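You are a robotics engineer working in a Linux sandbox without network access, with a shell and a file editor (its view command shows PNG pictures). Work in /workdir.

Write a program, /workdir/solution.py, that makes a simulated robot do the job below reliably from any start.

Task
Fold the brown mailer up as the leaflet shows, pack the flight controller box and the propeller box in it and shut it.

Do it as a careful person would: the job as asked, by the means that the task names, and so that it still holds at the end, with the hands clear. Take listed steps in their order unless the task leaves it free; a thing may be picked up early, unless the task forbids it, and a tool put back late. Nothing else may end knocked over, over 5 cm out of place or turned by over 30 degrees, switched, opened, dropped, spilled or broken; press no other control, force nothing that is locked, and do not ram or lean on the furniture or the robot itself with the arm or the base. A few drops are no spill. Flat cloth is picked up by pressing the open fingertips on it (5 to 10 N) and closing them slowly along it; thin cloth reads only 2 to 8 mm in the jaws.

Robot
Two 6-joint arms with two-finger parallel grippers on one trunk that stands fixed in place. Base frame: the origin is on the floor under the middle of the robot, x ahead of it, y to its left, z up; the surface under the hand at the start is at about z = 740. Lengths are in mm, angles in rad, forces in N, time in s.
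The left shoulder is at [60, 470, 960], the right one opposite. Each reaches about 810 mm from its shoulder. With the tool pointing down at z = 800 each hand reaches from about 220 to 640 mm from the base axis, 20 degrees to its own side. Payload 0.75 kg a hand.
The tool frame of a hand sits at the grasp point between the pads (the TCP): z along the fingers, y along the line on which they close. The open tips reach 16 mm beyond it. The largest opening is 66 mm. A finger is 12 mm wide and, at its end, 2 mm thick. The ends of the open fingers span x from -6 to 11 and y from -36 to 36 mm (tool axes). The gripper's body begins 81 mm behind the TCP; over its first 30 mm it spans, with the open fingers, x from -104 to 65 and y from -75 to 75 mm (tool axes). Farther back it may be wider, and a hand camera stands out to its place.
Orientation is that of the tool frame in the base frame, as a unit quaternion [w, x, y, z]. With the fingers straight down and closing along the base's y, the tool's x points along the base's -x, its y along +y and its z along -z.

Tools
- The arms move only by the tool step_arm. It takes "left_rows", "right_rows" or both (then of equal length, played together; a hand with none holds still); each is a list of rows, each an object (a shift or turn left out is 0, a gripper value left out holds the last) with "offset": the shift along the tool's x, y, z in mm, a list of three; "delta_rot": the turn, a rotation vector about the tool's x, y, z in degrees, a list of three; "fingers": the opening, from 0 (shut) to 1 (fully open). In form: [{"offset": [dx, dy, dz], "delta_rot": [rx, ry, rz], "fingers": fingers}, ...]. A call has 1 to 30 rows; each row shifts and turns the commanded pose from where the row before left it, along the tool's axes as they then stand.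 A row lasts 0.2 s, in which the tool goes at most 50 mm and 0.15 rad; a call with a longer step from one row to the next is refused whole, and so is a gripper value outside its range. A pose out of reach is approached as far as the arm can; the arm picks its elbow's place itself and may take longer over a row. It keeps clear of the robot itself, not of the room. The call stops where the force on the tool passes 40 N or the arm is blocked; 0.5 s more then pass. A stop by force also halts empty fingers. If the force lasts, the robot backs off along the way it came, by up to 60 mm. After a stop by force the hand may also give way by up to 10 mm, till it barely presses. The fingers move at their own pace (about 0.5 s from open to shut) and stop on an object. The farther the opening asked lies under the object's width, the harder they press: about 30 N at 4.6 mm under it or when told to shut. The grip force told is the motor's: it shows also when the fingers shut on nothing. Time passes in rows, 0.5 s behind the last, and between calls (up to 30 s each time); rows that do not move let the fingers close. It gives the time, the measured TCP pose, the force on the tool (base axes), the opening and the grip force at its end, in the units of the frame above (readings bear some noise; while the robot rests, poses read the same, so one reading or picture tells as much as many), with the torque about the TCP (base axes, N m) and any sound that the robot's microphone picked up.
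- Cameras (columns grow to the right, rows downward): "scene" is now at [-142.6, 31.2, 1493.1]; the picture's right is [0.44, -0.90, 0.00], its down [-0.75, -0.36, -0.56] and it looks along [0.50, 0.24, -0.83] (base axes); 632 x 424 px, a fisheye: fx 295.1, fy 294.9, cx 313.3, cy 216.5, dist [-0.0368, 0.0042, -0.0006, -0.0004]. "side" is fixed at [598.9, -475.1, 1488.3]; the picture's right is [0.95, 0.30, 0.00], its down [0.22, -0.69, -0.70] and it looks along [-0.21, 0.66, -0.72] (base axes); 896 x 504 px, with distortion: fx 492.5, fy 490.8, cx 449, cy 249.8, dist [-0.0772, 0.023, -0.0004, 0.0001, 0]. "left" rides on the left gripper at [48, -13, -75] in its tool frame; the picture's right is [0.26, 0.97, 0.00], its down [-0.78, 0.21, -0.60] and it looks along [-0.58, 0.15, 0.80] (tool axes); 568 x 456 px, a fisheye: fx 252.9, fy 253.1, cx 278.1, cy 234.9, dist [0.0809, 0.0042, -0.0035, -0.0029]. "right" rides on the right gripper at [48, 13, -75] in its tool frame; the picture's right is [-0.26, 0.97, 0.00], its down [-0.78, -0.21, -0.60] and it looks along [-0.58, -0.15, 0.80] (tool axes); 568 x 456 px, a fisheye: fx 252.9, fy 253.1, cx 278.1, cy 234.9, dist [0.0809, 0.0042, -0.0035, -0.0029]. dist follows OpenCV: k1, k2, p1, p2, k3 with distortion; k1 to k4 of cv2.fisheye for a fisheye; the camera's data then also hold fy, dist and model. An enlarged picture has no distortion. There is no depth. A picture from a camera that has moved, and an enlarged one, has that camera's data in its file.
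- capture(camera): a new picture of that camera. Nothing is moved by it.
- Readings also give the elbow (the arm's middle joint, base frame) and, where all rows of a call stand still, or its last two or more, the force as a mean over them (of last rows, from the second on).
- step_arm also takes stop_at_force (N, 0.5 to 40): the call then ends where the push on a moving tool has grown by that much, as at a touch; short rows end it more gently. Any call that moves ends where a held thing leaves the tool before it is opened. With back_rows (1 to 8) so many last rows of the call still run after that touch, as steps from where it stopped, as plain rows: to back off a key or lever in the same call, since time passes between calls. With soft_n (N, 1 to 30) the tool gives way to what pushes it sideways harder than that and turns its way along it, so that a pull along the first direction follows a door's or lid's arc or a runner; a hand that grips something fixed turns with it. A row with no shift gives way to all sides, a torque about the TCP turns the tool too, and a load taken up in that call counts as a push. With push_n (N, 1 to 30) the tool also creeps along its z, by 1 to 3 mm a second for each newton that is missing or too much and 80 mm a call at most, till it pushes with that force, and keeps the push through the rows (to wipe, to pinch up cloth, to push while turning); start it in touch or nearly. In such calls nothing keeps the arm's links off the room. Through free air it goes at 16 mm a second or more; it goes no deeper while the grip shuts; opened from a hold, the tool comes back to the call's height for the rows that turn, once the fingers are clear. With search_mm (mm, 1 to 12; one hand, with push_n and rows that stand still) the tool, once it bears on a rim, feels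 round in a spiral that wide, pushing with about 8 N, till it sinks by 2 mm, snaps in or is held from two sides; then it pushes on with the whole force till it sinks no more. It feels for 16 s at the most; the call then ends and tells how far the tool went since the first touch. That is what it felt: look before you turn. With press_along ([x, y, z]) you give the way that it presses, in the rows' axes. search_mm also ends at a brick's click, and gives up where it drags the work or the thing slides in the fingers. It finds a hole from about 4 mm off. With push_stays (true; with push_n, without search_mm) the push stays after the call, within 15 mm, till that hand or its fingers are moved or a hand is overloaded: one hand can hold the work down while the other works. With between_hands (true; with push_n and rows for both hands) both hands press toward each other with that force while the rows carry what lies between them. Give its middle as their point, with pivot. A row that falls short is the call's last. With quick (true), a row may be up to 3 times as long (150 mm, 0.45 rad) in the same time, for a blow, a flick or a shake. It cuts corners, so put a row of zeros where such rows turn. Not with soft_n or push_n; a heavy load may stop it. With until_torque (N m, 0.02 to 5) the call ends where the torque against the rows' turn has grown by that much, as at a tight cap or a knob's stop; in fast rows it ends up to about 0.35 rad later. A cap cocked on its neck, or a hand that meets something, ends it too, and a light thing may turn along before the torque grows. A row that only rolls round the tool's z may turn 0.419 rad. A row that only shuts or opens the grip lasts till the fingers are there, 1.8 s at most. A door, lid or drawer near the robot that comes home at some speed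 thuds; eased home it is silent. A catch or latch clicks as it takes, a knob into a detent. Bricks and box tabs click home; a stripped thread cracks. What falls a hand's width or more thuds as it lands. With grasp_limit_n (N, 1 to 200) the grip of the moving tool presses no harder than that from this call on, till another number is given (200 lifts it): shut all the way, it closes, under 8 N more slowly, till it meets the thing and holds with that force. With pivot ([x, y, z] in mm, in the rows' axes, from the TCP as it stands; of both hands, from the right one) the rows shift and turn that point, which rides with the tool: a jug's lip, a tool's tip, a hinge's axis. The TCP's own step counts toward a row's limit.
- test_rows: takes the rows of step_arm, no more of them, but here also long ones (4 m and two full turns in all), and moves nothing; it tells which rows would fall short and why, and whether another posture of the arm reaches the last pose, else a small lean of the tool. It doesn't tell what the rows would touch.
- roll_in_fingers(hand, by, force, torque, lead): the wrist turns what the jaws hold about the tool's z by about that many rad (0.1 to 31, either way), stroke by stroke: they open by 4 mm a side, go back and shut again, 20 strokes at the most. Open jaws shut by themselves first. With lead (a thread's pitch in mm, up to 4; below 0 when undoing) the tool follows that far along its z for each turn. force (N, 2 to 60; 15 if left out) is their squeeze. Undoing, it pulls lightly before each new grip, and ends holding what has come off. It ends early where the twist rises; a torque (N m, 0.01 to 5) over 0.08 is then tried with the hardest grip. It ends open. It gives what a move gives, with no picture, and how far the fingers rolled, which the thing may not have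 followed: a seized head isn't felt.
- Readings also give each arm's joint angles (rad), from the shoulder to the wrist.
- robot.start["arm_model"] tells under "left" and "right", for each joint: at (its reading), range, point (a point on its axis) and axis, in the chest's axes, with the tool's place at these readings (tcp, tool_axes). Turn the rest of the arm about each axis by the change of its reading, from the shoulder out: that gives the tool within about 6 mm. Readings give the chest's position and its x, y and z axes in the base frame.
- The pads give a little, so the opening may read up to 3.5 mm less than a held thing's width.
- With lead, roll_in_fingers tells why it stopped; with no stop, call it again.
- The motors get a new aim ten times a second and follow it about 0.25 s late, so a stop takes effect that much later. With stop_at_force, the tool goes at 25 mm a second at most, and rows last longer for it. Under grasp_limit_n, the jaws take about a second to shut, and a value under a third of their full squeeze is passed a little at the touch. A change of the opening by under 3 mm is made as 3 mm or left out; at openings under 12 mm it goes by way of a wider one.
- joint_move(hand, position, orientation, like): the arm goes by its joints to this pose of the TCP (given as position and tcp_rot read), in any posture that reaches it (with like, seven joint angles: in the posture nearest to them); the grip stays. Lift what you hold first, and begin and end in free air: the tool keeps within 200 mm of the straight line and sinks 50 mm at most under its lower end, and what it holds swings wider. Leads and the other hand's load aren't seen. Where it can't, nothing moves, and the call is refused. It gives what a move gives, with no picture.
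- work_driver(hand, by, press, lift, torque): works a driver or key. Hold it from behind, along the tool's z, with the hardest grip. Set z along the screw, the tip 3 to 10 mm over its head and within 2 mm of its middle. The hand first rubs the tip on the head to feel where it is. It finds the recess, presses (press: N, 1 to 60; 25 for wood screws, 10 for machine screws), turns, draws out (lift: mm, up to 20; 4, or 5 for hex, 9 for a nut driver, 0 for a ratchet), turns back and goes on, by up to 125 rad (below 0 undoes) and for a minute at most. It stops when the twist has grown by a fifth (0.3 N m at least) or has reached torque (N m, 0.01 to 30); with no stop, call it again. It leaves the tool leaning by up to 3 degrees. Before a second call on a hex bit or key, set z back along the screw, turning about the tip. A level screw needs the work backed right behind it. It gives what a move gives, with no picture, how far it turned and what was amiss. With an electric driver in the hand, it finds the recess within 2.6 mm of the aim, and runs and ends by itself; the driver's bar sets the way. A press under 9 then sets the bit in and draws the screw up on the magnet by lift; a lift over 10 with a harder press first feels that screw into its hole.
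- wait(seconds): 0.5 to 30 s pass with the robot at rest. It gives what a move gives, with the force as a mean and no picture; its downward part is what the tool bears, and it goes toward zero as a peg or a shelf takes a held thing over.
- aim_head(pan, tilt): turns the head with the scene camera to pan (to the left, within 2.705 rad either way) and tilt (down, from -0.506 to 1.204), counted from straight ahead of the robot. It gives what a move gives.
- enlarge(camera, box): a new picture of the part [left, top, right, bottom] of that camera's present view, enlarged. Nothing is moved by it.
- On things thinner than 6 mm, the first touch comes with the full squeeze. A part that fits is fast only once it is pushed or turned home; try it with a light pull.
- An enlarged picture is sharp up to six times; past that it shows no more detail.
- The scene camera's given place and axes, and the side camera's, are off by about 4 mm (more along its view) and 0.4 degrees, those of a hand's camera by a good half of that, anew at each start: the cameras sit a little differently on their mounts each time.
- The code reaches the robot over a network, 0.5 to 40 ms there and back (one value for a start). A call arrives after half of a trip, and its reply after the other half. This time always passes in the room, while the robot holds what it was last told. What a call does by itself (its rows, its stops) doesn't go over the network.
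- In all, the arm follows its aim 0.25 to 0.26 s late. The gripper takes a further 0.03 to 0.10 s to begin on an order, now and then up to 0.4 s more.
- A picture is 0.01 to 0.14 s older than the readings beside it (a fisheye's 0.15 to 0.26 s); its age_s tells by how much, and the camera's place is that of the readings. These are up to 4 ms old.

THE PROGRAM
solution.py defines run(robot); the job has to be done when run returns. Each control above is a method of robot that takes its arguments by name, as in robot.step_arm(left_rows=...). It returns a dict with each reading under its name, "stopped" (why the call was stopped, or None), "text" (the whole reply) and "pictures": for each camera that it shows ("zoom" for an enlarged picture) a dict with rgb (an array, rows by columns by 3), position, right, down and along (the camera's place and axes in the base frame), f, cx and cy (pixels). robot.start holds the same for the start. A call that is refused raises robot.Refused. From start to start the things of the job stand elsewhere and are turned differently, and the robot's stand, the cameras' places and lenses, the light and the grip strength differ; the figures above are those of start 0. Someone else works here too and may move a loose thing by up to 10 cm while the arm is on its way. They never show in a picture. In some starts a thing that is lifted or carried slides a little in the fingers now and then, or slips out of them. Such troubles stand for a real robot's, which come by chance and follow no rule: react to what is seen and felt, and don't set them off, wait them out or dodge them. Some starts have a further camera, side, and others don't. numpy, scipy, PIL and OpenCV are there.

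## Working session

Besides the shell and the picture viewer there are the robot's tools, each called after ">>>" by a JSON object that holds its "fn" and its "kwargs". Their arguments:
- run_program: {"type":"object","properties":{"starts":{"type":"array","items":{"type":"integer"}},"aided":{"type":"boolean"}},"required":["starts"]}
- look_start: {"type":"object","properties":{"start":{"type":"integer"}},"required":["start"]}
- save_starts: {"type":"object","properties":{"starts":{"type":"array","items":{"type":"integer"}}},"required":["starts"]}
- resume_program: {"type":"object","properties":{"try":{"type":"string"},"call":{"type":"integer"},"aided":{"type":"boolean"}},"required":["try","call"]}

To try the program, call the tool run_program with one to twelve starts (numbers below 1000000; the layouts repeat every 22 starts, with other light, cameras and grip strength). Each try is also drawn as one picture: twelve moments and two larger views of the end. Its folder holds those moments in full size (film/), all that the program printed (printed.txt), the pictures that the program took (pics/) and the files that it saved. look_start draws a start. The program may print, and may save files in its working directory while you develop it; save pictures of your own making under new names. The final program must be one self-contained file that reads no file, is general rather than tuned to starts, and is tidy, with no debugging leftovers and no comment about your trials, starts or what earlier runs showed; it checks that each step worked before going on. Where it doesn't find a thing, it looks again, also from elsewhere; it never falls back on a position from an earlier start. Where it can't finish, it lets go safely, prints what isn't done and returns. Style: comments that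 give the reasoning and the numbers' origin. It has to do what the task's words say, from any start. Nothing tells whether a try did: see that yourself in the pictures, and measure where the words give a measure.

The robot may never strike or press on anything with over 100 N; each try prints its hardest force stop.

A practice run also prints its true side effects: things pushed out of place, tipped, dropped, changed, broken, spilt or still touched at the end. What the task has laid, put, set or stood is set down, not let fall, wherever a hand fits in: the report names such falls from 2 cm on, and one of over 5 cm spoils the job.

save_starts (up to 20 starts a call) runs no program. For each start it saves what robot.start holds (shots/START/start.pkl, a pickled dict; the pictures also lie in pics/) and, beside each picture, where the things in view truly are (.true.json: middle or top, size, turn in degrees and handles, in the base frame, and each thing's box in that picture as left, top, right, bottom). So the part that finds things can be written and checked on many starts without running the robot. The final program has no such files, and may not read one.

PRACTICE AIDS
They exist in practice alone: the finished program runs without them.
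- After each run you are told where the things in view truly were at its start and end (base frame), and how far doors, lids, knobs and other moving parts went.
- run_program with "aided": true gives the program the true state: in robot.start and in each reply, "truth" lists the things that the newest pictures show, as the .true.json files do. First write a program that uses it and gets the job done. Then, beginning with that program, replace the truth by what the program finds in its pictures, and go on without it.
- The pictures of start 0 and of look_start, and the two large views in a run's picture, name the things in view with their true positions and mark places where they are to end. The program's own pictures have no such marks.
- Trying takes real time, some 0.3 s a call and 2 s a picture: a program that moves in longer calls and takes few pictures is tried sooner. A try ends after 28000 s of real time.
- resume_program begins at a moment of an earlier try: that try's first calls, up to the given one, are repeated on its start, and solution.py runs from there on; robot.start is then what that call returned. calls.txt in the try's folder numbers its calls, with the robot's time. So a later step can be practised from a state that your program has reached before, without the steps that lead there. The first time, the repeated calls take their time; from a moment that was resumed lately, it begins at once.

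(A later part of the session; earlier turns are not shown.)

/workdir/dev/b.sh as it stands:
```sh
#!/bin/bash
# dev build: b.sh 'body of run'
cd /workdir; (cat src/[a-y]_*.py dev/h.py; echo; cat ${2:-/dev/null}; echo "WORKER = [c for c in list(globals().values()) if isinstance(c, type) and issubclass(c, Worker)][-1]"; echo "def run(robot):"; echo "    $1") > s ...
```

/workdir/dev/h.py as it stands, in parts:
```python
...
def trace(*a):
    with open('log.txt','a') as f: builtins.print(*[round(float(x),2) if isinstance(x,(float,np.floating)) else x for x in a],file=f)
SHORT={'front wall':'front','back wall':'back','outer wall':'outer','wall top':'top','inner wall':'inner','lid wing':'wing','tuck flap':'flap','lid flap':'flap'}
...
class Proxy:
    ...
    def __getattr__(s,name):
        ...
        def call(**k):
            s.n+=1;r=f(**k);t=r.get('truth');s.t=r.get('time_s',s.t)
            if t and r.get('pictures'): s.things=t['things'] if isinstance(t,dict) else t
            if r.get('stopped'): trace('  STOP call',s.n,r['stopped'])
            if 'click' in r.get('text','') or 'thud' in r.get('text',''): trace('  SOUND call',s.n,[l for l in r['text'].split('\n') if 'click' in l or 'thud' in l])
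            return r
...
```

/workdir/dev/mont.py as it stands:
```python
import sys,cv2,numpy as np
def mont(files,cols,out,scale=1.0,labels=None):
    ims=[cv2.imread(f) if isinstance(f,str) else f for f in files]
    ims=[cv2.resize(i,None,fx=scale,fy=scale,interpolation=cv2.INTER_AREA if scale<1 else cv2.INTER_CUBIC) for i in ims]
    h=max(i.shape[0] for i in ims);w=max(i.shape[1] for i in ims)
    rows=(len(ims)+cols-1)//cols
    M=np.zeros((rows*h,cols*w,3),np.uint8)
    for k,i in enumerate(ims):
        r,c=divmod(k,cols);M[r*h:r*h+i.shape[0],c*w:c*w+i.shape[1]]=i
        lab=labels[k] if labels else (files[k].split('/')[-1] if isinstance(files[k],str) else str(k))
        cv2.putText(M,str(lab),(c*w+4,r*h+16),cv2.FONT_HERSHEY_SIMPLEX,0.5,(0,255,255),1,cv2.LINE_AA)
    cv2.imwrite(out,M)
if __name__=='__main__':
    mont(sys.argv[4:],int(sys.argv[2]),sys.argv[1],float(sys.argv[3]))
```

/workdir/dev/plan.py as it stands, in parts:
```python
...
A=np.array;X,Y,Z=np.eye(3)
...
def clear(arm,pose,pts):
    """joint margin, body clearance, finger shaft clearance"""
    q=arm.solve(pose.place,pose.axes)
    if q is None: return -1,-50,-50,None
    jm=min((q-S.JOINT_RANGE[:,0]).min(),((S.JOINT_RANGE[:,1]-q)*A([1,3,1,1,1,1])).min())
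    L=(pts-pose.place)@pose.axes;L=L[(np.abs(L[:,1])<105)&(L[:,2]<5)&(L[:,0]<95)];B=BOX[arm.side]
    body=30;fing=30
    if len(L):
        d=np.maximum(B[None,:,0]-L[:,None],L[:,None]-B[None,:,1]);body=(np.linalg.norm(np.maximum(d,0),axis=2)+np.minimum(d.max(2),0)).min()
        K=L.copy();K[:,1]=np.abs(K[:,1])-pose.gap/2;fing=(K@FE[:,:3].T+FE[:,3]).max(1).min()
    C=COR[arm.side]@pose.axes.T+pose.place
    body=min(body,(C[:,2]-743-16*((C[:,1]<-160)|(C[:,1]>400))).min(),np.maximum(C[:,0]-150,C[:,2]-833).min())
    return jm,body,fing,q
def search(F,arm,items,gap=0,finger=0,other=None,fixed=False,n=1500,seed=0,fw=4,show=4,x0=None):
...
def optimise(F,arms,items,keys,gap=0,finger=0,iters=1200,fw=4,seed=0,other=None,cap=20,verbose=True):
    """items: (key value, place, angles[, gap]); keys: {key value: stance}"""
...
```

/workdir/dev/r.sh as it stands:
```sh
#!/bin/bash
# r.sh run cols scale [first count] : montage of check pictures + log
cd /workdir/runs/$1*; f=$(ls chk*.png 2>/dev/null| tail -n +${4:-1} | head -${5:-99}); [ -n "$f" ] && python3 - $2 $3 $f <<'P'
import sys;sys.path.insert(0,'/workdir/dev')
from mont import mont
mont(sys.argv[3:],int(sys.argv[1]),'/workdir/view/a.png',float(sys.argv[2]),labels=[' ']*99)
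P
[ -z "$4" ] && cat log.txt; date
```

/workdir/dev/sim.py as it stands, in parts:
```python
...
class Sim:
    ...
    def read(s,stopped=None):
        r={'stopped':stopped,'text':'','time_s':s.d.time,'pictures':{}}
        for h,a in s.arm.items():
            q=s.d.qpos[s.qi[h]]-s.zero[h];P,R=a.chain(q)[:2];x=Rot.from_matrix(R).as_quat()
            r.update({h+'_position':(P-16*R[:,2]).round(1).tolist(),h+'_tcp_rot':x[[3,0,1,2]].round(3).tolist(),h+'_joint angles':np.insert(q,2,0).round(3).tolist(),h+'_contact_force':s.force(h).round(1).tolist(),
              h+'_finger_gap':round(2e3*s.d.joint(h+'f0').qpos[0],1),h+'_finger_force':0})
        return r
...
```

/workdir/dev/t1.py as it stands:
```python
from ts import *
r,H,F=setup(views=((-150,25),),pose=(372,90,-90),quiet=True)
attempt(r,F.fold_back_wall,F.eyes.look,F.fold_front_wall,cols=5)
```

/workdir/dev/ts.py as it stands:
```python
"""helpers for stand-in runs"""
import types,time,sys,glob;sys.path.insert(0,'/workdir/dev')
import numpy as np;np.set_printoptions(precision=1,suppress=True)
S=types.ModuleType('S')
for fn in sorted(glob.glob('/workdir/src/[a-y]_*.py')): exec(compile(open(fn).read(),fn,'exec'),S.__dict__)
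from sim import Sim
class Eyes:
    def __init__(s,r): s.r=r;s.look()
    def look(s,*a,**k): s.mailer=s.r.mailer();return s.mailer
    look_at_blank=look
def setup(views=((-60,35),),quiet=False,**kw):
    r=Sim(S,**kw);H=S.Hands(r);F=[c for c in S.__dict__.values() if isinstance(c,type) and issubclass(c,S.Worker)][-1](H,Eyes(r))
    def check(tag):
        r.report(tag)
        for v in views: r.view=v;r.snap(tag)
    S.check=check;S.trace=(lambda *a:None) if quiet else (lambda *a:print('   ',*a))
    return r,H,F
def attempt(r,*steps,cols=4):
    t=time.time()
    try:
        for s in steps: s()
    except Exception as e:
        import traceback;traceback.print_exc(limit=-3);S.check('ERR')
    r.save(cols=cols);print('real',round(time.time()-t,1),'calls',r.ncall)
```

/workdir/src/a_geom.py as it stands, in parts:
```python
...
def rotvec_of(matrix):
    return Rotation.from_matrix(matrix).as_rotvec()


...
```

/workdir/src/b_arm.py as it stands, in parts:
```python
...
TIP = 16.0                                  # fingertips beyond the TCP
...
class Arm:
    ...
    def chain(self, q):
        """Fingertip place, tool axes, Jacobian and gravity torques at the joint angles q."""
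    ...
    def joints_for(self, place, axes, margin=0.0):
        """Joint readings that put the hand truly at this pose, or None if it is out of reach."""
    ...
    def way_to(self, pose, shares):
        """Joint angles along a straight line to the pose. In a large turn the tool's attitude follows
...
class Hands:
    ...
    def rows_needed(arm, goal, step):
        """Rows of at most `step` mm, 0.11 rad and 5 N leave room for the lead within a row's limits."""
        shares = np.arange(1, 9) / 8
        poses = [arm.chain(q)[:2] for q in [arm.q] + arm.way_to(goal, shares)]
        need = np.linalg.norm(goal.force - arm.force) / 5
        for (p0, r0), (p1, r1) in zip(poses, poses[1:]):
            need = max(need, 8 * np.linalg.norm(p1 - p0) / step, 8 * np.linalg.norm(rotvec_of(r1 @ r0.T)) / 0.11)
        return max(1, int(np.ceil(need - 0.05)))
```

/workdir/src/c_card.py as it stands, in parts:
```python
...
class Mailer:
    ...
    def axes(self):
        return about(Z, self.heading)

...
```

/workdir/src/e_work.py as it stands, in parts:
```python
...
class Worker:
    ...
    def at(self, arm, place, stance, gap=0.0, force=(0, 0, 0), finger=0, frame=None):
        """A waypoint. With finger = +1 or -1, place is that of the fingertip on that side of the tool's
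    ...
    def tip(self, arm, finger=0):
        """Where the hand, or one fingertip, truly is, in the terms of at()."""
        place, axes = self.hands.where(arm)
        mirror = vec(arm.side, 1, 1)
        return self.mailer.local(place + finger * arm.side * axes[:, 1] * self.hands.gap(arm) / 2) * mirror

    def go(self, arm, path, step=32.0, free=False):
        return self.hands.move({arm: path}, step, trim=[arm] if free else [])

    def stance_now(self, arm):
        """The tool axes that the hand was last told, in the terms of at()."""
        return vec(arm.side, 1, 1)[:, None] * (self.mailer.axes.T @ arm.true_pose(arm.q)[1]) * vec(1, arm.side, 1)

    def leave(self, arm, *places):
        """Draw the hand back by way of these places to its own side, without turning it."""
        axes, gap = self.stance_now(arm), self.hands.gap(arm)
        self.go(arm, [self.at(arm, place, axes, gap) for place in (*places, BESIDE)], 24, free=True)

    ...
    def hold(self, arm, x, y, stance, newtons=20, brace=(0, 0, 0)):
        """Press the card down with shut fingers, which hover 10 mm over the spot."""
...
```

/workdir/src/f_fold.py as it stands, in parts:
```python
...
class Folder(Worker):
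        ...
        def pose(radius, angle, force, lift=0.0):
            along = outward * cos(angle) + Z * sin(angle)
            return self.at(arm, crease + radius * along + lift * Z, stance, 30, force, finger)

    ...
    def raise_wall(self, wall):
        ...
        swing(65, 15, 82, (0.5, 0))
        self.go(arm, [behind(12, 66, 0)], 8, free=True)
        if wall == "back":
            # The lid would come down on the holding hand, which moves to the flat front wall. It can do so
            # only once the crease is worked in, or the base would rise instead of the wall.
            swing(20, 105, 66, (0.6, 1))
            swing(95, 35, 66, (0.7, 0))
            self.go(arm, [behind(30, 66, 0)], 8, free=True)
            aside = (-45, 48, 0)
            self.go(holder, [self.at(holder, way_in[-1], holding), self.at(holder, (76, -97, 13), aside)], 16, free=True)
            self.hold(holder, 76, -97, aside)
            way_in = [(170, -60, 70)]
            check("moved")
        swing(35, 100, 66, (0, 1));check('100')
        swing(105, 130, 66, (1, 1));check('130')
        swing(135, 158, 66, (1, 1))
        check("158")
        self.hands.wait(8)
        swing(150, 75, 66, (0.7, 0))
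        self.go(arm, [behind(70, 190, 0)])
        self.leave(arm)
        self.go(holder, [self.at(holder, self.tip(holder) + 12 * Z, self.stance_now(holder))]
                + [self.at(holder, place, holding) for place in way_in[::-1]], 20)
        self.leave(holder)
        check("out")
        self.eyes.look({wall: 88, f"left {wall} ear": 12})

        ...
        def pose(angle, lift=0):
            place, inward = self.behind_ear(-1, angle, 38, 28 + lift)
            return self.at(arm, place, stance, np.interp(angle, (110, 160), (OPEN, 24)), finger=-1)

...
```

>>> {"fn": "resume_program", "kwargs": {"try": "025_start7", "call": 44, "aided": true}}

```text
start 7: the program ran to its end; ended at 124 s after 23 calls; force stops 0; side effects: none; picture: runs/029_start7/film.png
truly, at the start (base frame, mm): brown mailer middle [339.0, 153.0, 741.0], turned -92.0 degrees; flight controller box middle [507.0, -133.0, 749.0], turned 0.0 degrees; brown mailer inside top [343.0, 153.0, 743.0], turned -92.0 degrees; propeller box middle [360.0, 479.0, 749.0], turned 1.0 degrees; brown mailer right wall top middle [333.0, -7.0, 741.0], turned to 0.0 degrees (shut 90.0, open 0.0); brown mailer right inner wall middle [331.0, -41.0, 741.0], turned to 0.0 degrees (shut 90.0, open 0.0); brown mailer right outer wall middle [334.0, 28.0, 741.0], turned to -0.0 degrees (shut 90.0, open 0.0); brown mailer left inner wall middle [347.0, 347.0, 741.0], turned to 0.0 degrees (shut 90.0, open 0.0); brown mailer right back ear middle [421.0, 35.0, 741.0], turned to 0.0 degrees (shut 90.0, open 0.0); brown mailer left wall top middle [346.0, 313.0, 741.0], turned to 0.0 degrees (shut 90.0, open 0.0); brown mailer right front ear middle [248.0, 42.0, 741.0], turned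 to -0.0 degrees (shut 90.0, open 0.0); brown mailer left outer wall middle [344.0, 278.0, 741.0], turned to -0.0 degrees (shut 90.0, open 0.0); brown mailer left back ear middle [431.0, 264.0, 741.0], turned to 0.0 degrees (shut 90.0, open 0.0); brown mailer right lid wing middle [510.0, 41.0, 741.0], turned to 0.0 degrees (shut 90.0, open 0.0); brown mailer left front ear middle [257.0, 272.0, 741.0], turned to -0.0 degrees (shut 90.0, open 0.0); brown mailer back wall middle [427.0, 150.0, 741.0], turned to -0.0 degrees (shut 90.0, open 0.0)
truly, at the end (base frame, mm): brown mailer middle [372.0, 92.0, 741.0], turned -88.0 degrees; flight controller box middle [507.0, -133.0, 749.0], turned 0.0 degrees; brown mailer inside top [376.0, 92.0, 743.0], turned -88.0 degrees; propeller box middle [360.0, 479.0, 749.0], turned 1.0 degrees; brown mailer left back ear middle [442.0, 208.0, 767.0], turned to 16.7 degrees (shut 90.0, open 0.0); brown mailer left lid wing middle [512.0, 202.0, 821.0], turned to 0.0 degrees (shut 90.0, open 0.0); brown mailer front wall middle [285.0, 88.0, 742.0], turned to 0.3 degrees (shut 90.0, open 0.0); brown mailer right front ear middle [290.0, -27.0, 742.0], turned to 0.1 degrees (shut 90.0, open 0.0); brown mailer back wall middle [452.0, 94.0, 763.0], turned to 42.4 degrees (shut 90.0, open 0.0); brown mailer lid middle [516.0, 97.0, 821.0], turned to -0.3 degrees (shut 90.0, open 0.0); brown mailer right outer wall middle [377.0, -33.0, 742.0], turned to 0.0 degrees (shut 90.0, open 0.0); brown mailer left outer wall middle [368.0, 216.0, 742.0], turned to 0.0 degrees (shut 90.0, open 0.0); brown mailer right wall top middle [378.0, -68.0, 742.0], turned to 0.8 degrees (shut 90.0, open 0.0); brown mailer left wall top middle [366.0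, 251.0, 742.0], turned to 0.3 degrees (shut 90.0, open 0.0); brown mailer right back ear middle [455.0, -20.0, 762.0], turned to 0.1 degrees (shut 90.0, open 0.0); brown mailer right inner wall middle [379.0, -102.0, 742.0], turned to -0.0 degrees (shut 90.0, open 0.0)
truly, parts that move: brown mailer right wall top turns from 90 (shut) to 0 (open) degrees: 0 at the start, 0 to 1.1 on the way, 0.8 at the end; brown mailer right inner wall turns from 90 (shut) to 0 (open) degrees: 0 at the start, 0 to 0 on the way, -0 at the end; brown mailer right outer wall turns from 90 (shut) to 0 (open) degrees: -0 at the start, -0 to 0.2 on the way, 0 at the end; brown mailer left inner wall turns from 90 (shut) to 0 (open) degrees: 0 at the start, 0 to 0 on the way, -0 at the end; brown mailer right back ear turns from 90 (shut) to 0 (open) degrees: 0 at the start, 0 to 0.1 on the way, 0.1 at the end; brown mailer left wall top turns from 90 (shut) to 0 (open) degrees: 0 at the start, 0 to 0.4 on the way, 0.3 at the end; brown mailer right front ear turns from 90 (shut) to 0 (open) degrees: -0 at the start, -0 to 0.1 on the way, 0.1 at the end; brown mailer left outer wall turns from 90 (shut) to 0 (open) degrees: -0 at the start, -0 to 0.1 on the way, 0 at the end
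```

```bash
cd /workdir; dev/r.sh 029 5 0.7
```

```text
hold [ 21.4 -20.1   1.5]
edge 0.41 [139.7  84.7   0.9]
[ear] M[376.0, 91.0, 741.0] y-90.0 t0 LBE=15  | l [141 99 41] e[0 0 0] F[-1 1 3] g66 | r [ 23 -20  2] e[ 1 -0 0] F[-3 2 23] g0
under [ 90.1 113.5   4.3]
[75] M[377.0, 90.0, 741.0] y-91.0 t0 LBE=23 back=69  | l [93 51 63] e[9 9 0] F[ 4 4 -3] g66 | r [ 23 -20  2] e[2 0 0] F[-2 3 23] g0
hold [ 54.1 -49.   19.4]
Traceback (most recent call last):
  File "solution.py", line 1023, in do
    (getattr(s.F,f) if isinstance(f,str) else f)();s.stage(f if isinstance(f,str) else f.__name__)
    ~~~~~~~~~~~~~~~~~~~~~~~~~~~~~~~~~~~~~~~~~~~~^^
  File "solution.py", line 897, in fold_back_wall
    self.raise_wall("back")
    ~~~~~~~~~~~~~~~^^^^^^^^
  File "solution.py", line 879, in raise_wall
    self.hold(holder, 76, -97, aside)
    ~~~~~~~~~^^^^^^^^^^^^^^^^^^^^^^^^
  File "solution.py", line 800, in hold
    raise Trouble("the holding hand did not come down on the card")
<run_path>.Trouble: the holding hand did not come down on the card

[ERR] M[372.0, 92.0, 741.0] y-88.0 t0 LBE=17 back=42  | l [56 89 54] e[-1 1 0] F[ 0 -1 1] g66 | r [ 54 -49 19] e[-22 48 16] F[-6 3 -4] g0
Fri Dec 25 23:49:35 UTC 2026
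```

View /workdir/view/a.png

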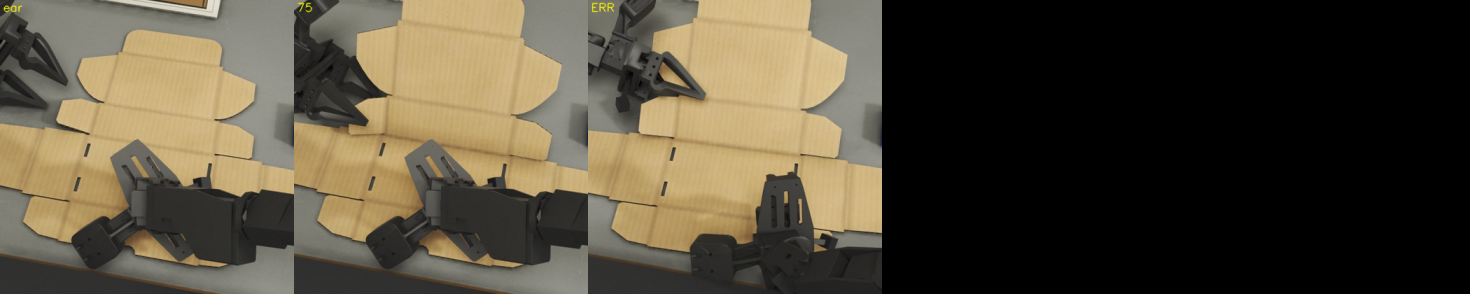

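```bash
cd /workdir/runs/029_start7; tail -6 calls.txt | cut -c1-700; cat printed.txt | tail -5
```

```text
62 115.6 s step_arm
63 119.4 s step_arm
64 120.1 s step_arm
65 122.2 s step_arm
66 124.2 s step_arm
67 124.2 s enlarge
```

```bash
cd /workdir; python3 - <<'E'
s=open('dev/h.py').read()
s=s.replace("            if 'click' in r.get","            if name=='step_arm' and any(w in r.get('text','') for w in('short','reach','meet','could not')): trace('  SHORT call',s.n,[l[:300] for l in r['text'].split('\\n') if any(w in l for w in('short','reach','meet','could not'))])\n            if 'click' in r.get")
s+='''
def probe(arm,*poses):
    rows=[];p0,r0=arm.command
    for P in poses:
        q=arm.joints_for(P.place,P.axes)
        if q is None: return 'no IK'
        p,r=arm.chain(q)[:2];rows.append({'offset':(r0.T@(p-TIP*r[:,2]-p0+TIP*r0[:,2])).tolist(),'delta_rot':np.degrees(rotvec_of(r0.T@r)).tolist()});p0,r0=p,r
    return D.r.r.test_rows(**{arm.name+'_rows':rows})['text']
'''
open('dev/h.py','w').write(s)
E
cat > /tmp/x.py <<'E'
def pr():
    F=D.F;R=F.right
    up=F.at(R,(60,-30,60),(-45,30,20))
    for spot in((76,-97),(76,-75),(60,-108),(76,-50)):
        for st in((-45,48,0),(-30,48,-30),(-17,48,-53),(0,48,-80),(-45,40,0),(-30,40,-30),(-10,40,-60),(0,45,80),(-30,45,60)):
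            t=probe(R,up,F.at(R,(*spot,13),st),F.at(R,(*spot,-8),st));trace(spot,st,t[:330].replace('\n',' '))
E
dev/b.sh "Dev(robot,900,'/workdir/runs/025_start7/st_align.pkl').do(pr)" /tmp/x.py
```

```text
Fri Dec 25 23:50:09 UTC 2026
```

>>> {"fn": "resume_program", "kwargs": {"try": "025_start7", "call": 44}}

```text
start 7: the program ran to its end; ended at 76 s after 29 calls; force stops 0; side effects: none; picture: runs/030_start7/film.png
truly, at the start (base frame, mm): brown mailer middle [339.0, 153.0, 741.0], turned -92.0 degrees; flight controller box middle [507.0, -133.0, 749.0], turned 0.0 degrees; brown mailer inside top [343.0, 153.0, 743.0], turned -92.0 degrees; propeller box middle [360.0, 479.0, 749.0], turned 1.0 degrees; brown mailer right wall top middle [333.0, -7.0, 741.0], turned to 0.0 degrees (shut 90.0, open 0.0); brown mailer right inner wall middle [331.0, -41.0, 741.0], turned to 0.0 degrees (shut 90.0, open 0.0); brown mailer right outer wall middle [334.0, 28.0, 741.0], turned to -0.0 degrees (shut 90.0, open 0.0); brown mailer left inner wall middle [347.0, 347.0, 741.0], turned to 0.0 degrees (shut 90.0, open 0.0); brown mailer right back ear middle [421.0, 35.0, 741.0], turned to 0.0 degrees (shut 90.0, open 0.0); brown mailer left wall top middle [346.0, 313.0, 741.0], turned to 0.0 degrees (shut 90.0, open 0.0); brown mailer right front ear middle [248.0, 42.0, 741.0], turned to -0.0 degrees (shut 90.0, open 0.0); brown mailer left outer wall middle [344.0, 278.0, 741.0], turned to -0.0 degrees (shut 90.0, open 0.0); brown mailer left back ear middle [431.0, 264.0, 741.0], turned to 0.0 degrees (shut 90.0, open 0.0); brown mailer right lid wing middle [510.0, 41.0, 741.0], turned to 0.0 degrees (shut 90.0, open 0.0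); brown mailer left front ear middle [257.0, 272.0, 741.0], turned to -0.0 degrees (shut 90.0, open 0.0); brown mailer back wall middle [427.0, 150.0, 741.0], turned to -0.0 degrees (shut 90.0, open 0.0)
truly, at the end (base frame, mm): brown mailer middle [375.0, 91.0, 742.0], turned -89.0 degrees; flight controller box middle [507.0, -133.0, 749.0], turned 0.0 degrees; brown mailer inside top [379.0, 91.0, 743.0], turned -89.0 degrees; propeller box middle [360.0, 479.0, 749.0], turned 1.0 degrees; small white pack middle [298.0, -347.0, 749.0], turned -94.0 degrees; small red pack middle [298.0, -295.0, 749.0], turned -87.0 degrees; small red pack middle [378.0, -347.0, 749.0], turned -93.0 degrees; small blue pack middle [378.0, -295.0, 749.0], turned -92.0 degrees; small blue pack middle [298.0, -243.0, 749.0], turned -88.0 degrees; small white pack middle [378.0, -243.0, 749.0], turned -86.0 degrees; pack caddy middle [501.0, -295.0, 745.0], turned -90.0 degrees; brown mailer left inner wall middle [372.0, 285.0, 742.0], turned to -0.0 degrees (shut 90.0, open 0.0); brown mailer right inner wall middle [378.0, -103.0, 742.0], turned to 0.0 degrees (shut 90.0, open 0.0); brown mailer left wall top middle [373.0, 251.0, 742.0], turned to 0.4 degrees (shut 90.0, open 0.0); brown mailer right wall top middle [377.0, -69.0, 742.0], turned to 1.1 degrees (shut 90.0, open 0.0); brown mailer left outer wall middle [373.0, 216.0, 741.0], turned to -0.0 degrees (shut 90.0, open 0.0)
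truly, parts that move: brown mailer right wall top turns from 90 (shut) to 0 (open) degrees: 0 at the start, 0 to 1.1 on the way, 1.1 at the end; brown mailer right inner wall turns from 90 (shut) to 0 (open) degrees: 0 at the start, 0 to 0 on the way, 0 at the end; brown mailer right outer wall turns from 90 (shut) to 0 (open) degrees: -0 at the start, -0 to -0 on the way, -0 at the end; brown mailer left inner wall turns from 90 (shut) to 0 (open) degrees: 0 at the start, 0 to 0 on the way, -0 at the end; brown mailer right back ear turns from 90 (shut) to 0 (open) degrees: 0 at the start, 0 to 0 on the way, 0 at the end; brown mailer left wall top turns from 90 (shut) to 0 (open) degrees: 0 at the start, 0 to 0.4 on the way, 0.4 at the end; brown mailer right front ear turns from 90 (shut) to 0 (open) degrees: -0 at the start, -0 to -0 on the way, -0 at the end; brown mailer left outer wall turns from 90 (shut) to 0 (open) degrees: -0 at the start, -0 to -0 on the way, -0 at the end
```

```bash
cd /workdir; cut -c1-300 runs/030*/log.txt
```

```text
(76, -97) (-45, 48, 0) right hand would fall short: row 2, 3 (row 2: the arm would meet the robot's body; short by 40.0 mm and 0.209 rad; no clear posture reaches the last pose from here; it does with the tool turned by [-0.105, 0.419, 0.297] rad about the base axes)
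(76, -97) (-30, 48, -30) no IK
(76, -97) (-17, 48, -53) every row is in reach
(76, -97) (0, 48, -80) every row is in reach
(76, -97) (-45, 40, 0) right hand would fall short: row 2, 3 (row 2: the arm would meet the robot's body; short by 32.0 mm and 0.14 rad; no clear posture reaches the last pose from here; it does with the tool turned by [-0.07, 0.454, 0.244] rad about the base axes)
(76, -97) (-30, 40, -30) right hand would fall short: row 2, 3 (row 2: the arm would meet the robot's body; short by 20.0 mm and 0.227 rad; no clear posture reaches the last pose from here; it does with the tool turned by [-0.087, 0.209, 0.122] rad about the base axes)
(76, -97) (-10, 40, -60) every row is in reach
(76, -97) (0, 45, 80) right hand would fall short: row 2, 3 (row 2: joint 6 at its end (1 is at the shoulder); short by 30.0 mm and 0.314 rad; no clear posture reaches the last pose from here; it does with the tool turned by [-0.157, 0.14, 0.157] rad about the base axes)
(76, -97) (-30, 45, 60) right hand would fall short: row 2, 3 (row 2: the arm would meet the robot's body; short by 15.0 mm and 0.122 rad; no clear posture reaches the last pose from here; it does with the tool turned by [-0.192, 0.401, 0.279] rad about the base axes)
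(76, -75) (-45, 48, 0) right hand would fall short: row 2, 3 (row 2: the arm would meet the robot's body; short by 17.0 mm and 0.105 rad; no clear posture reaches the last pose from here; it does with the tool turned by [-0.052, 0.209, 0.14] rad about the base axes)
(76, -75) (-30, 48, -30) no IK
(76, -75) (-17, 48, -53) every row is in reach
(76, -75) (0, 48, -80) every row is in reach
(76, -75) (-45, 40, 0) right hand would fall short: row 2, 3 (row 2: the arm would meet the robot's body; short by 10.0 mm and 0.052 rad; no clear posture reaches the last pose from here; it does with the tool turned by [-0.192, 0.175, 0.0] rad about the base axes)
(76, -75) (-30, 40, -30) no IK
(76, -75) (-10, 40, -60) every row is in reach
(76, -75) (0, 45, 80) right hand would fall short: row 2, 3 (row 2: joint 6 at its end (1 is at the shoulder); short by 21.0 mm and 0.279 rad; no clear posture reaches the last pose from here; it does with the tool turned by [-0.262, 0.017, 0.035] rad about the base axes)
(76, -75) (-30, 45, 60) no IK
(60, -108) (-45, 48, 0) right hand would fall short: row 2, 3 (row 2: the arm would meet the robot's body; short by 49.0 mm and 0.244 rad; no clear posture reaches the last pose from here)
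(60, -108) (-30, 48, -30) right hand would fall short: row 2, 3 (row 2: the arm would meet the robot's body; short by 38.0 mm and 0.367 rad; no clear posture reaches the last pose from here; it does with the tool turned by [-0.209, 0.384, 0.297] rad about the base axes)
(60, -108) (-17, 48, -53) right hand would fall short: row 2, 3 (row 2: the arm would meet the robot's body; short by 3.0 mm and 0.052 rad; no clear posture reaches the last pose from here; it does with the tool turned by [-0.175, 0.157, 0.122] rad about the base axes)
(60, -108) (0, 48, -80) every row is in reach
(60, -108) (-45, 40, 0) right hand would fall short: row 2, 3 (row 2: the arm would meet the robot's body; short by 41.0 mm and 0.175 rad; no clear posture reaches the last pose from here; it does with the tool turned by [-0.07, 0.454, 0.244] rad about the base axes)
(60, -108) (-30, 40, -30) right hand would fall short: row 2, 3 (row 2: the arm would meet the robot's body; short by 31.0 mm and 0.314 rad; no clear posture reaches the last pose from here; it does with the tool turned by [-0.192, 0.419, 0.244] rad about the base axes)
(60, -108) (-10, 40, -60) every row is in reach
(60, -108) (0, 45, 80) right hand would fall short: row 2, 3 (row 2: joint 6 at its end (1 is at the shoulder); short by 29.0 mm and 0.297 rad; no clear posture reaches the last pose from here; it does with the tool turned by [-0.157, 0.14, 0.157] rad about the base axes)
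(60, -108) (-30, 45, 60) right hand would fall short: row 2, 3 (row 2: the arm would meet the robot's body; short by 19.0 mm and 0.14 rad; no clear posture reaches the last pose from here; it does with the tool turned by [-0.192, 0.401, 0.279] rad about the base axes)
(76, -50) (-45, 48, 0) every row is in reach
(76, -50) (-30, 48, -30) no IK
(76, -50) (-17, 48, -53) every row is in reach
(76, -50) (0, 48, -80) every row is in reach
(76, -50) (-45, 40, 0) every row is in reach
(76, -50) (-30, 40, -30) no IK
(76, -50) (-10, 40, -60) every row is in reach
(76, -50) (0, 45, 80) right hand would fall short: row 2, 3 (row 2: joint 6 at its end (1 is at the shoulder); short by 15.0 mm and 0.244 rad; another posture of the arm reaches the last pose)
(76, -50) (-30, 45, 60) no IK
== stage pr call 44 t0 real 5
```

```bash
cd /workdir/dev; python3 - <<'E'
s=open('plan.py').read()
s=s.replace("    return jm,body,fing,q","    W=pose.place-216*pose.axes[:,2];body=min(body,max(W[0]-208,W[2]-960))\n    return jm,body,fing,q")
open('plan.py','w').write(s)
E
cat > p3.py <<'E'
from plan import *
r,H,F=setup(pose=(372,90,-90))
L,R=H.left,H.right
for sp in ((76,-100),(82,-108),(65,-108)):
  it=[(0,A([150,-90,50]),{'back':50}),(0,A([*sp,13]),{'back':60})]+[(0,A([*sp,3]),{'back':a}) for a in (135,145,157)]
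  optimise(F,[R],it,{0:(-12,47,-60)},iters=300)
E
timeout 550 python3 p3.py
```

```text
cost 0.39 {0: (-17, 46, -70)}
   0 [150 -90  50] [-17  46 -70] | r jm0.26 b28 f77 q3 2.5 q5 -1.9
   0 [  76 -100   13] [-17  46 -70] | r jm0.19 b18 f11 q3 2.8 q5 -2.0
   0 [  76 -100    3] [-17  46 -70] | r jm0.21 b11 f4 q3 2.8 q5 -2.0
   0 [  76 -100    3] [-17  46 -70] | r jm0.21 b12 f4 q3 2.8 q5 -2.0
   0 [  76 -100    3] [-17  46 -70] | r jm0.21 b12 f1 q3 2.8 q5 -2.0
cost 0.16 {0: (-14, 47, -53)}
   0 [150 -90  50] [-14  47 -53] | r jm0.30 b36 f72 q3 2.4 q5 -2.0
   0 [  82 -108   13] [-14  47 -53] | r jm0.25 b18 f13 q3 2.7 q5 -2.2
   0 [  82 -108    3] [-14  47 -53] | r jm0.27 b15 f5 q3 2.7 q5 -2.2
   0 [  82 -108    3] [-14  47 -53] | r jm0.27 b18 f5 q3 2.7 q5 -2.2
   0 [  82 -108    3] [-14  47 -53] | r jm0.27 b18 f3 q3 2.7 q5 -2.2
cost 0.39 {0: (-14, 50, -50)}
   0 [150 -90  50] [-14  50 -50] | r jm0.39 b33 f68 q3 2.5 q5 -2.2
   0 [  65 -108   13] [-14  50 -50] | r jm0.25 b15 f11 q3 2.8 q5 -2.3
   0 [  65 -108    3] [-14  50 -50] | r jm0.23 b13 f3 q3 2.8 q5 -2.3
   0 [  65 -108    3] [-14  50 -50] | r jm0.23 b13 f3 q3 2.8 q5 -2.3
   0 [  65 -108    3] [-14  50 -50] | r jm0.23 b9 f2 q3 2.8 q5 -2.3
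```

```bash
cd /workdir; python3 - <<'E'
s=open('src/f_fold.py').read()
s=s.replace('''            aside = (-45, 48, 0)
            self.go(holder, [self.at(holder, way_in[-1], holding), self.at(holder, (76, -97, 13), aside)], 16, free=True)
            self.hold(holder, 76, -97, aside)
            way_in = [(170, -60, 70)]
''','''            self.go(holder, [self.at(holder, place, holding) for place in ((20, -18, 13), (80, -20, 100))], 20)
            holding, way_in = (-12, 48, -55), [(130, -70, 100), (120, -105, 30), (72, -105, 13)]
            self.go(holder, [self.at(holder, place, holding) for place in way_in], 20, free=True)
            self.hold(holder, 72, -105, holding)
''').replace('''        self.go(holder, [self.at(holder, self.tip(holder) + 12 * Z, self.stance_now(holder))]
                + [self.at(holder, place, holding) for place in way_in[::-1]], 20)
        self.leave(holder)
''','''        self.leave(holder, *way_in[::-1])
''')
open('src/f_fold.py','w').write(s)
s=open('src/b_arm.py').read()
s=s.replace('''        """Rows of at most `step` mm, 0.11 rad and 5 N leave room for the lead within a row's limits."""
        shares = np.arange(1, 9) / 8
        poses = [arm.chain(q)[:2] for q in [arm.q] + arm.way_to(goal, shares)]
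        need = np.linalg.norm(goal.force - arm.force) / 5
''','''        """Rows of at most `step` mm, 0.11 rad and 5 N leave room for the lead within a row's limits.
        No joint turns more than 0.2 rad in a row, so that the robot keeps the posture that we reckon with."""
        way = [arm.q] + arm.way_to(goal, np.arange(1, 9) / 8)
        poses = [arm.chain(q)[:2] for q in way]
        need = max(np.linalg.norm(goal.force - arm.force) / 5, 8 * np.abs(np.diff(way, axis=0)).max() / 0.2)
''')
open('src/b_arm.py','w').write(s)
E
cd dev; timeout 300 python3 t1.py 2>&1 | grep -v "^    *hold" | cut -c1-260 | tail -50; cd ..; dev/b.sh "Dev(robot,900,'/workdir/runs/025_start7/st_align.pkl').do('fold_back_wall','fold_front_wall')"
```

```text
[ear] t23 M(372,90,-90) tilt0 LBE=15/15
      hits right d405~plate 27.0, right f~base 15.4, left f~table 17.7, left f~left back ear 10.1
      NEAR right d405~plate 0
[75] t30 M(372,90,-90) tilt0 LBE=107/57
      hits right f~base 14.6, left f~left back ear 11.3, left f~table 7.7
      NEAR right d405~plate 0, left rail~table 5
[moved] t55 M(372,90,-90) tilt0 LBE=122/85
      hits right f~base 14.5, left f~left back ear 33.1, right f~front 10.7
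      NEAR right d405~plate 0, left rail~table 8
[100] t60 M(372,90,-90) tilt0 LBE=21/85
      hits right f~front 11.2, left f~left back ear 57.1
      NEAR left fisheye~table 8, left fisheye~left inner 0
[130] t62 M(372,90,-90) tilt0 LBE=30/85
      hits right f~front 11.2, left f~left back ear 1.3
      NEAR left fisheye~table 8, left fisheye~left inner 8
[158] t63 M(372,90,-90) tilt0 LBE=30/85
      hits right f~front 11.2, left f~left back ear 1.3, left f~left outer 44.2
[out] t81 M(372,90,-90) tilt0 LBE=82/82
      hits right f~front 11.4, left f~left back ear 1.6, left f~left outer 45.5
      NEAR left fisheye~table 8, left fisheye~left inner 6, right fisheye~plate 0
[ear] t107 M(372,90,-90) tilt0 LFE=16/16 LBE=82/82
      hits right f~base 16.5, left f~table 14.7, left f~left front ear 8.6
[75] t112 M(372,90,-90) tilt0 LFE=99/53 LBE=82/82
      hits right f~base 15.8, left f~left front ear 19.9, left f~front 9.1, left f~table 11.3
      NEAR left rail~table 12
[100] t118 M(372,90,-90) tilt0 LFE=84/84 LBE=82/82
      hits right f~base 33.1, left f~left front ear 4.2, right rail~left finger0 34.7
      NEAR right rail~left finger0 -0
[130] t120 M(372,90,-90) tilt0 LFE=84/84 LBE=82/82
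      hits right f~base 51.5, right rail~left finger0 78.2
      NEAR right rail~left finger0 -0
[158] t121 M(372,90,-90) tilt0 LFE=84/84 LBE=82/82
      hits right f~base 57.6, right rail~left finger0 91.6
      NEAR right rail~left finger0 -0
[out] t139 M(372,90,-90) tilt0 LFE=84/84 LBE=82/82
      hits right f~base 61.1, right rail~left finger0 90.5, left f~left front ear 3.9
      NEAR right rail~left finger0 -0
real 14.1 calls 53
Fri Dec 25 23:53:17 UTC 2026
```

>>> {"fn": "resume_program", "kwargs": {"try": "025_start7", "call": 44, "aided": true}}

```text
start 7: the program ran to its end; ended at 221 s after 68 calls; force stops 2, the hardest at 40 N; side effects: none; picture: runs/031_start7/film.png
truly, at the start (base frame, mm): brown mailer middle [339.0, 153.0, 741.0], turned -92.0 degrees; flight controller box middle [507.0, -133.0, 749.0], turned 0.0 degrees; brown mailer inside top [343.0, 153.0, 743.0], turned -92.0 degrees; propeller box middle [360.0, 479.0, 749.0], turned 1.0 degrees; brown mailer right wall top middle [333.0, -7.0, 741.0], turned to 0.0 degrees (shut 90.0, open 0.0); brown mailer right inner wall middle [331.0, -41.0, 741.0], turned to 0.0 degrees (shut 90.0, open 0.0); brown mailer right outer wall middle [334.0, 28.0, 741.0], turned to -0.0 degrees (shut 90.0, open 0.0); brown mailer left inner wall middle [347.0, 347.0, 741.0], turned to 0.0 degrees (shut 90.0, open 0.0); brown mailer right back ear middle [421.0, 35.0, 741.0], turned to 0.0 degrees (shut 90.0, open 0.0); brown mailer left wall top middle [346.0, 313.0, 741.0], turned to 0.0 degrees (shut 90.0, open 0.0); brown mailer right front ear middle [248.0, 42.0, 741.0], turned to -0.0 degrees (shut 90.0, open 0.0); brown mailer left outer wall middle [344.0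, 278.0, 741.0], turned to -0.0 degrees (shut 90.0, open 0.0); brown mailer left back ear middle [431.0, 264.0, 741.0], turned to 0.0 degrees (shut 90.0, open 0.0); brown mailer right lid wing middle [510.0, 41.0, 741.0], turned to 0.0 degrees (shut 90.0, open 0.0); brown mailer left front ear middle [257.0, 272.0, 741.0], turned to -0.0 degrees (shut 90.0, open 0.0); brown mailer back wall middle [427.0, 150.0, 741.0], turned to -0.0 degrees (shut 90.0, open 0.0)
truly, at the end (base frame, mm): brown mailer middle [413.0, 63.0, 742.0], turned -111.0 degrees; flight controller box middle [501.0, -146.0, 749.0], turned -16.0 degrees; brown mailer inside top [417.0, 62.0, 743.0], turned -111.0 degrees; propeller box middle [360.0, 479.0, 749.0], turned 1.0 degrees; brown mailer right inner wall middle [344.0, -118.0, 742.0], turned to -0.0 degrees (shut 90.0, open 0.0); brown mailer left front ear middle [389.0, 194.0, 770.0], turned to 17.6 degrees (shut 90.0, open 0.0); brown mailer left inner wall middle [482.0, 245.0, 742.0], turned to 0.0 degrees (shut 90.0, open 0.0); brown mailer right wall top middle [356.0, -86.0, 742.0], turned to 0.2 degrees (shut 90.0, open 0.0); small white pack middle [378.0, -243.0, 749.0], turned -86.0 degrees; brown mailer left wall top middle [470.0, 213.0, 742.0], turned to 0.8 degrees (shut 90.0, open 0.0); small blue pack middle [298.0, -243.0, 749.0], turned -88.0 degrees; brown mailer right outer wall middle [369.0, -54.0, 742.0], turned to 0.2 degrees (shut 90.0, open 0.0); brown mailer right back ear middle [453.0, -75.0, 742.0], turned to 0.9 degrees (shut 90.0, open 0.0); brown mailer right front ear middle [302.0, -18.0, 765.0], turned to 0.1 degrees (shut 90.0, open 0.0); brown mailer left outer wall middle [458.0, 180.0, 742.0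], turned to -0.0 degrees (shut 90.0, open 0.0); small blue pack middle [378.0, -295.0, 749.0], turned -92.0 degrees
truly, parts that move: brown mailer right wall top turns from 90 (shut) to 0 (open) degrees: 0 at the start, 0 to 1.1 on the way, 0.2 at the end; brown mailer right inner wall turns from 90 (shut) to 0 (open) degrees: 0 at the start, 0 to 0 on the way, -0 at the end; brown mailer right outer wall turns from 90 (shut) to 0 (open) degrees: -0 at the start, -0 to 0.5 on the way, 0.2 at the end; brown mailer left inner wall turns from 90 (shut) to 0 (open) degrees: 0 at the start, -0.1 to 0 on the way, 0 at the end; brown mailer right back ear turns from 90 (shut) to 0 (open) degrees: 0 at the start, 0 to 1 on the way, 0.9 at the end; brown mailer left wall top turns from 90 (shut) to 0 (open) degrees: 0 at the start, 0 to 1.2 on the way, 0.8 at the end; brown mailer right front ear turns from 90 (shut) to 0 (open) degrees: -0 at the start, -0 to 0.1 on the way, 0.1 at the end; brown mailer left outer wall turns from 90 (shut) to 0 (open) degrees: -0 at the start, -1.5 to 0.2 on the way, -0 at the end
```

```bash
cd /workdir; dev/r.sh 031 5 0.7
```

```text
hold [ 20.3 -20.7   1.6]
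edge 0.54 [140.8  84.8   1.3]
[ear] M[376.0, 91.0, 741.0] y-90.0 t0 LBE=3  | l [141 99 41] e[0 0 0] F[-1 1 1] g66 | r [ 22 -21  2] e[ 1 -0 0] F[-4 3 22] g0
  STOP call 57 stopped in row 12 (right hand): the force on the tool passed its limit at 40 N (the readings are from after the stop); the commanded pose is now the measured one
under [123.9 123.2   4.8]
[75] M[377.0, 83.0, 742.0] y-97.0 t0 LBE=4  | l [82 37 67] e[-2 -5 4] F[ 2 -0 -3] g66 | r [ 24 -20  4] e[4 0 2] F[2 0 1] g0
hold [  73.1 -101.7    7. ]
[moved] M[377.0, 83.0, 742.0] y-96.0 t0 LBE=4  | l [56 90 55] e[-1 1 0] F[ 1 -1 1] g66 | r [ 74 -102  7] e[ 1 -0 -0] F[-7 2 16] g0
[100] M[377.0, 83.0, 742.0] y-96.0 t0 LBE=4  | l [79 12 51] e[ -4 -10 -3] F[ 2 -3 0] g66 | r [ 74 -102  7] e[ 1 -0 -0] F[-7 2 17] g0
[130] M[377.0, 83.0, 742.0] y-96.0 t0 LBE=4  | l [89 -3 40] e[-2 -7 -3] F[ 1 -1 -1] g66 | r [ 74 -102  7] e[ 1 -0 -0] F[-7 2 16] g0
[158] M[376.0, 83.0, 742.0] y-96.0 t0 LBE=4  | l [ 92 -15 21] e[-0 -5 -3] F[1 1 2] g66 | r [ 74 -102  7] e[ 1 -0 -0] F[-7 2 17] g0
[out] M[376.0, 82.0, 742.0] y-96.0 t0   | l [233 -1 120] e[ 0 -1 0] F[ 0 3 -3] g66 | r [234 -1 121] e[0 0 0] F[-1 -1 -2] g0
look 0.84 [374.9  88.1] -96.28 {'back': 0, 'left back ear': 4}
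== stage fold_back_wall call 82 t160 real 105
hold [27.6 24.   1.3]
edge 1.07 [138.  -87.8   1.8]
[ear] M[375.0, 81.0, 741.0] y-96.0 t0 LFE=16 LBE=4  | l [ 142 -101  43] e[0 0 0] F[-0 1 2] g66 | r [29 23 1] e[ 2 -1 -0] F[-2 2 21] g0
under [  83.2 -106.2    4. ]
[75] M[375.0, 80.0, 742.0] y-96.0 t0 LFE=24 front=73 LBE=4  | l [ 65 -65 67] e[ 6 1 -8] F[ 2 -4 -9] g66 | r [30 24 2] e[ 2 -0 0] F[-2 2 19] g0
[100] M[375.0, 80.0, 742.0] y-96.0 t0 LFE=18 front=102 LBE=4  | l [ 46 -40 69] e[ 3 -1 -4] F[ 5 -10  2] g66 | r [30 24 2] e[ 2 -0 0] F[-0 1 22] g0
[130] M[392.0, 74.0, 741.0] y-103.0 t0 LFE=17 front=98 LBE=4  | l [ 47 -11 56] e[ 5 -2 -0] F[ 7 -13  7] g65 | r [38 38 1] e[10 14 -0] F[ 0 3 24] g0
  STOP call 104 stopped in row 3 (right hand): the force on the tool passed its limit at 40 N (the readings are from after the stop) (hand on the other arm); the commanded pose is now the measured one
[158] M[400.0, 70.0, 742.0] y-107.0 t0 LFE=17 front=83 LBE=4  | l [49 -8 44] e[0 0 0] F[ 0 2 -3] g66 | r [41 43 2] e[13 19 0] F[ 5 -1 3] g0
[out] M[413.0, 63.0, 742.0] y-111.0 t0 LFE=18  | l [232  4 128] e[ 1 1 -0] F[-1 -3 1] g66 | r [233 15 151] e[0 0 0] F[-4 1 -0] g0
look 0.77 [411.4  69.2] -110.69 {'front': 53, 'back': 0, 'left front ear': 16, 'left back ear': 4}
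== stage fold_front_wall call 112 t221 real 184
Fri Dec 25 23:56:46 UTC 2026
```

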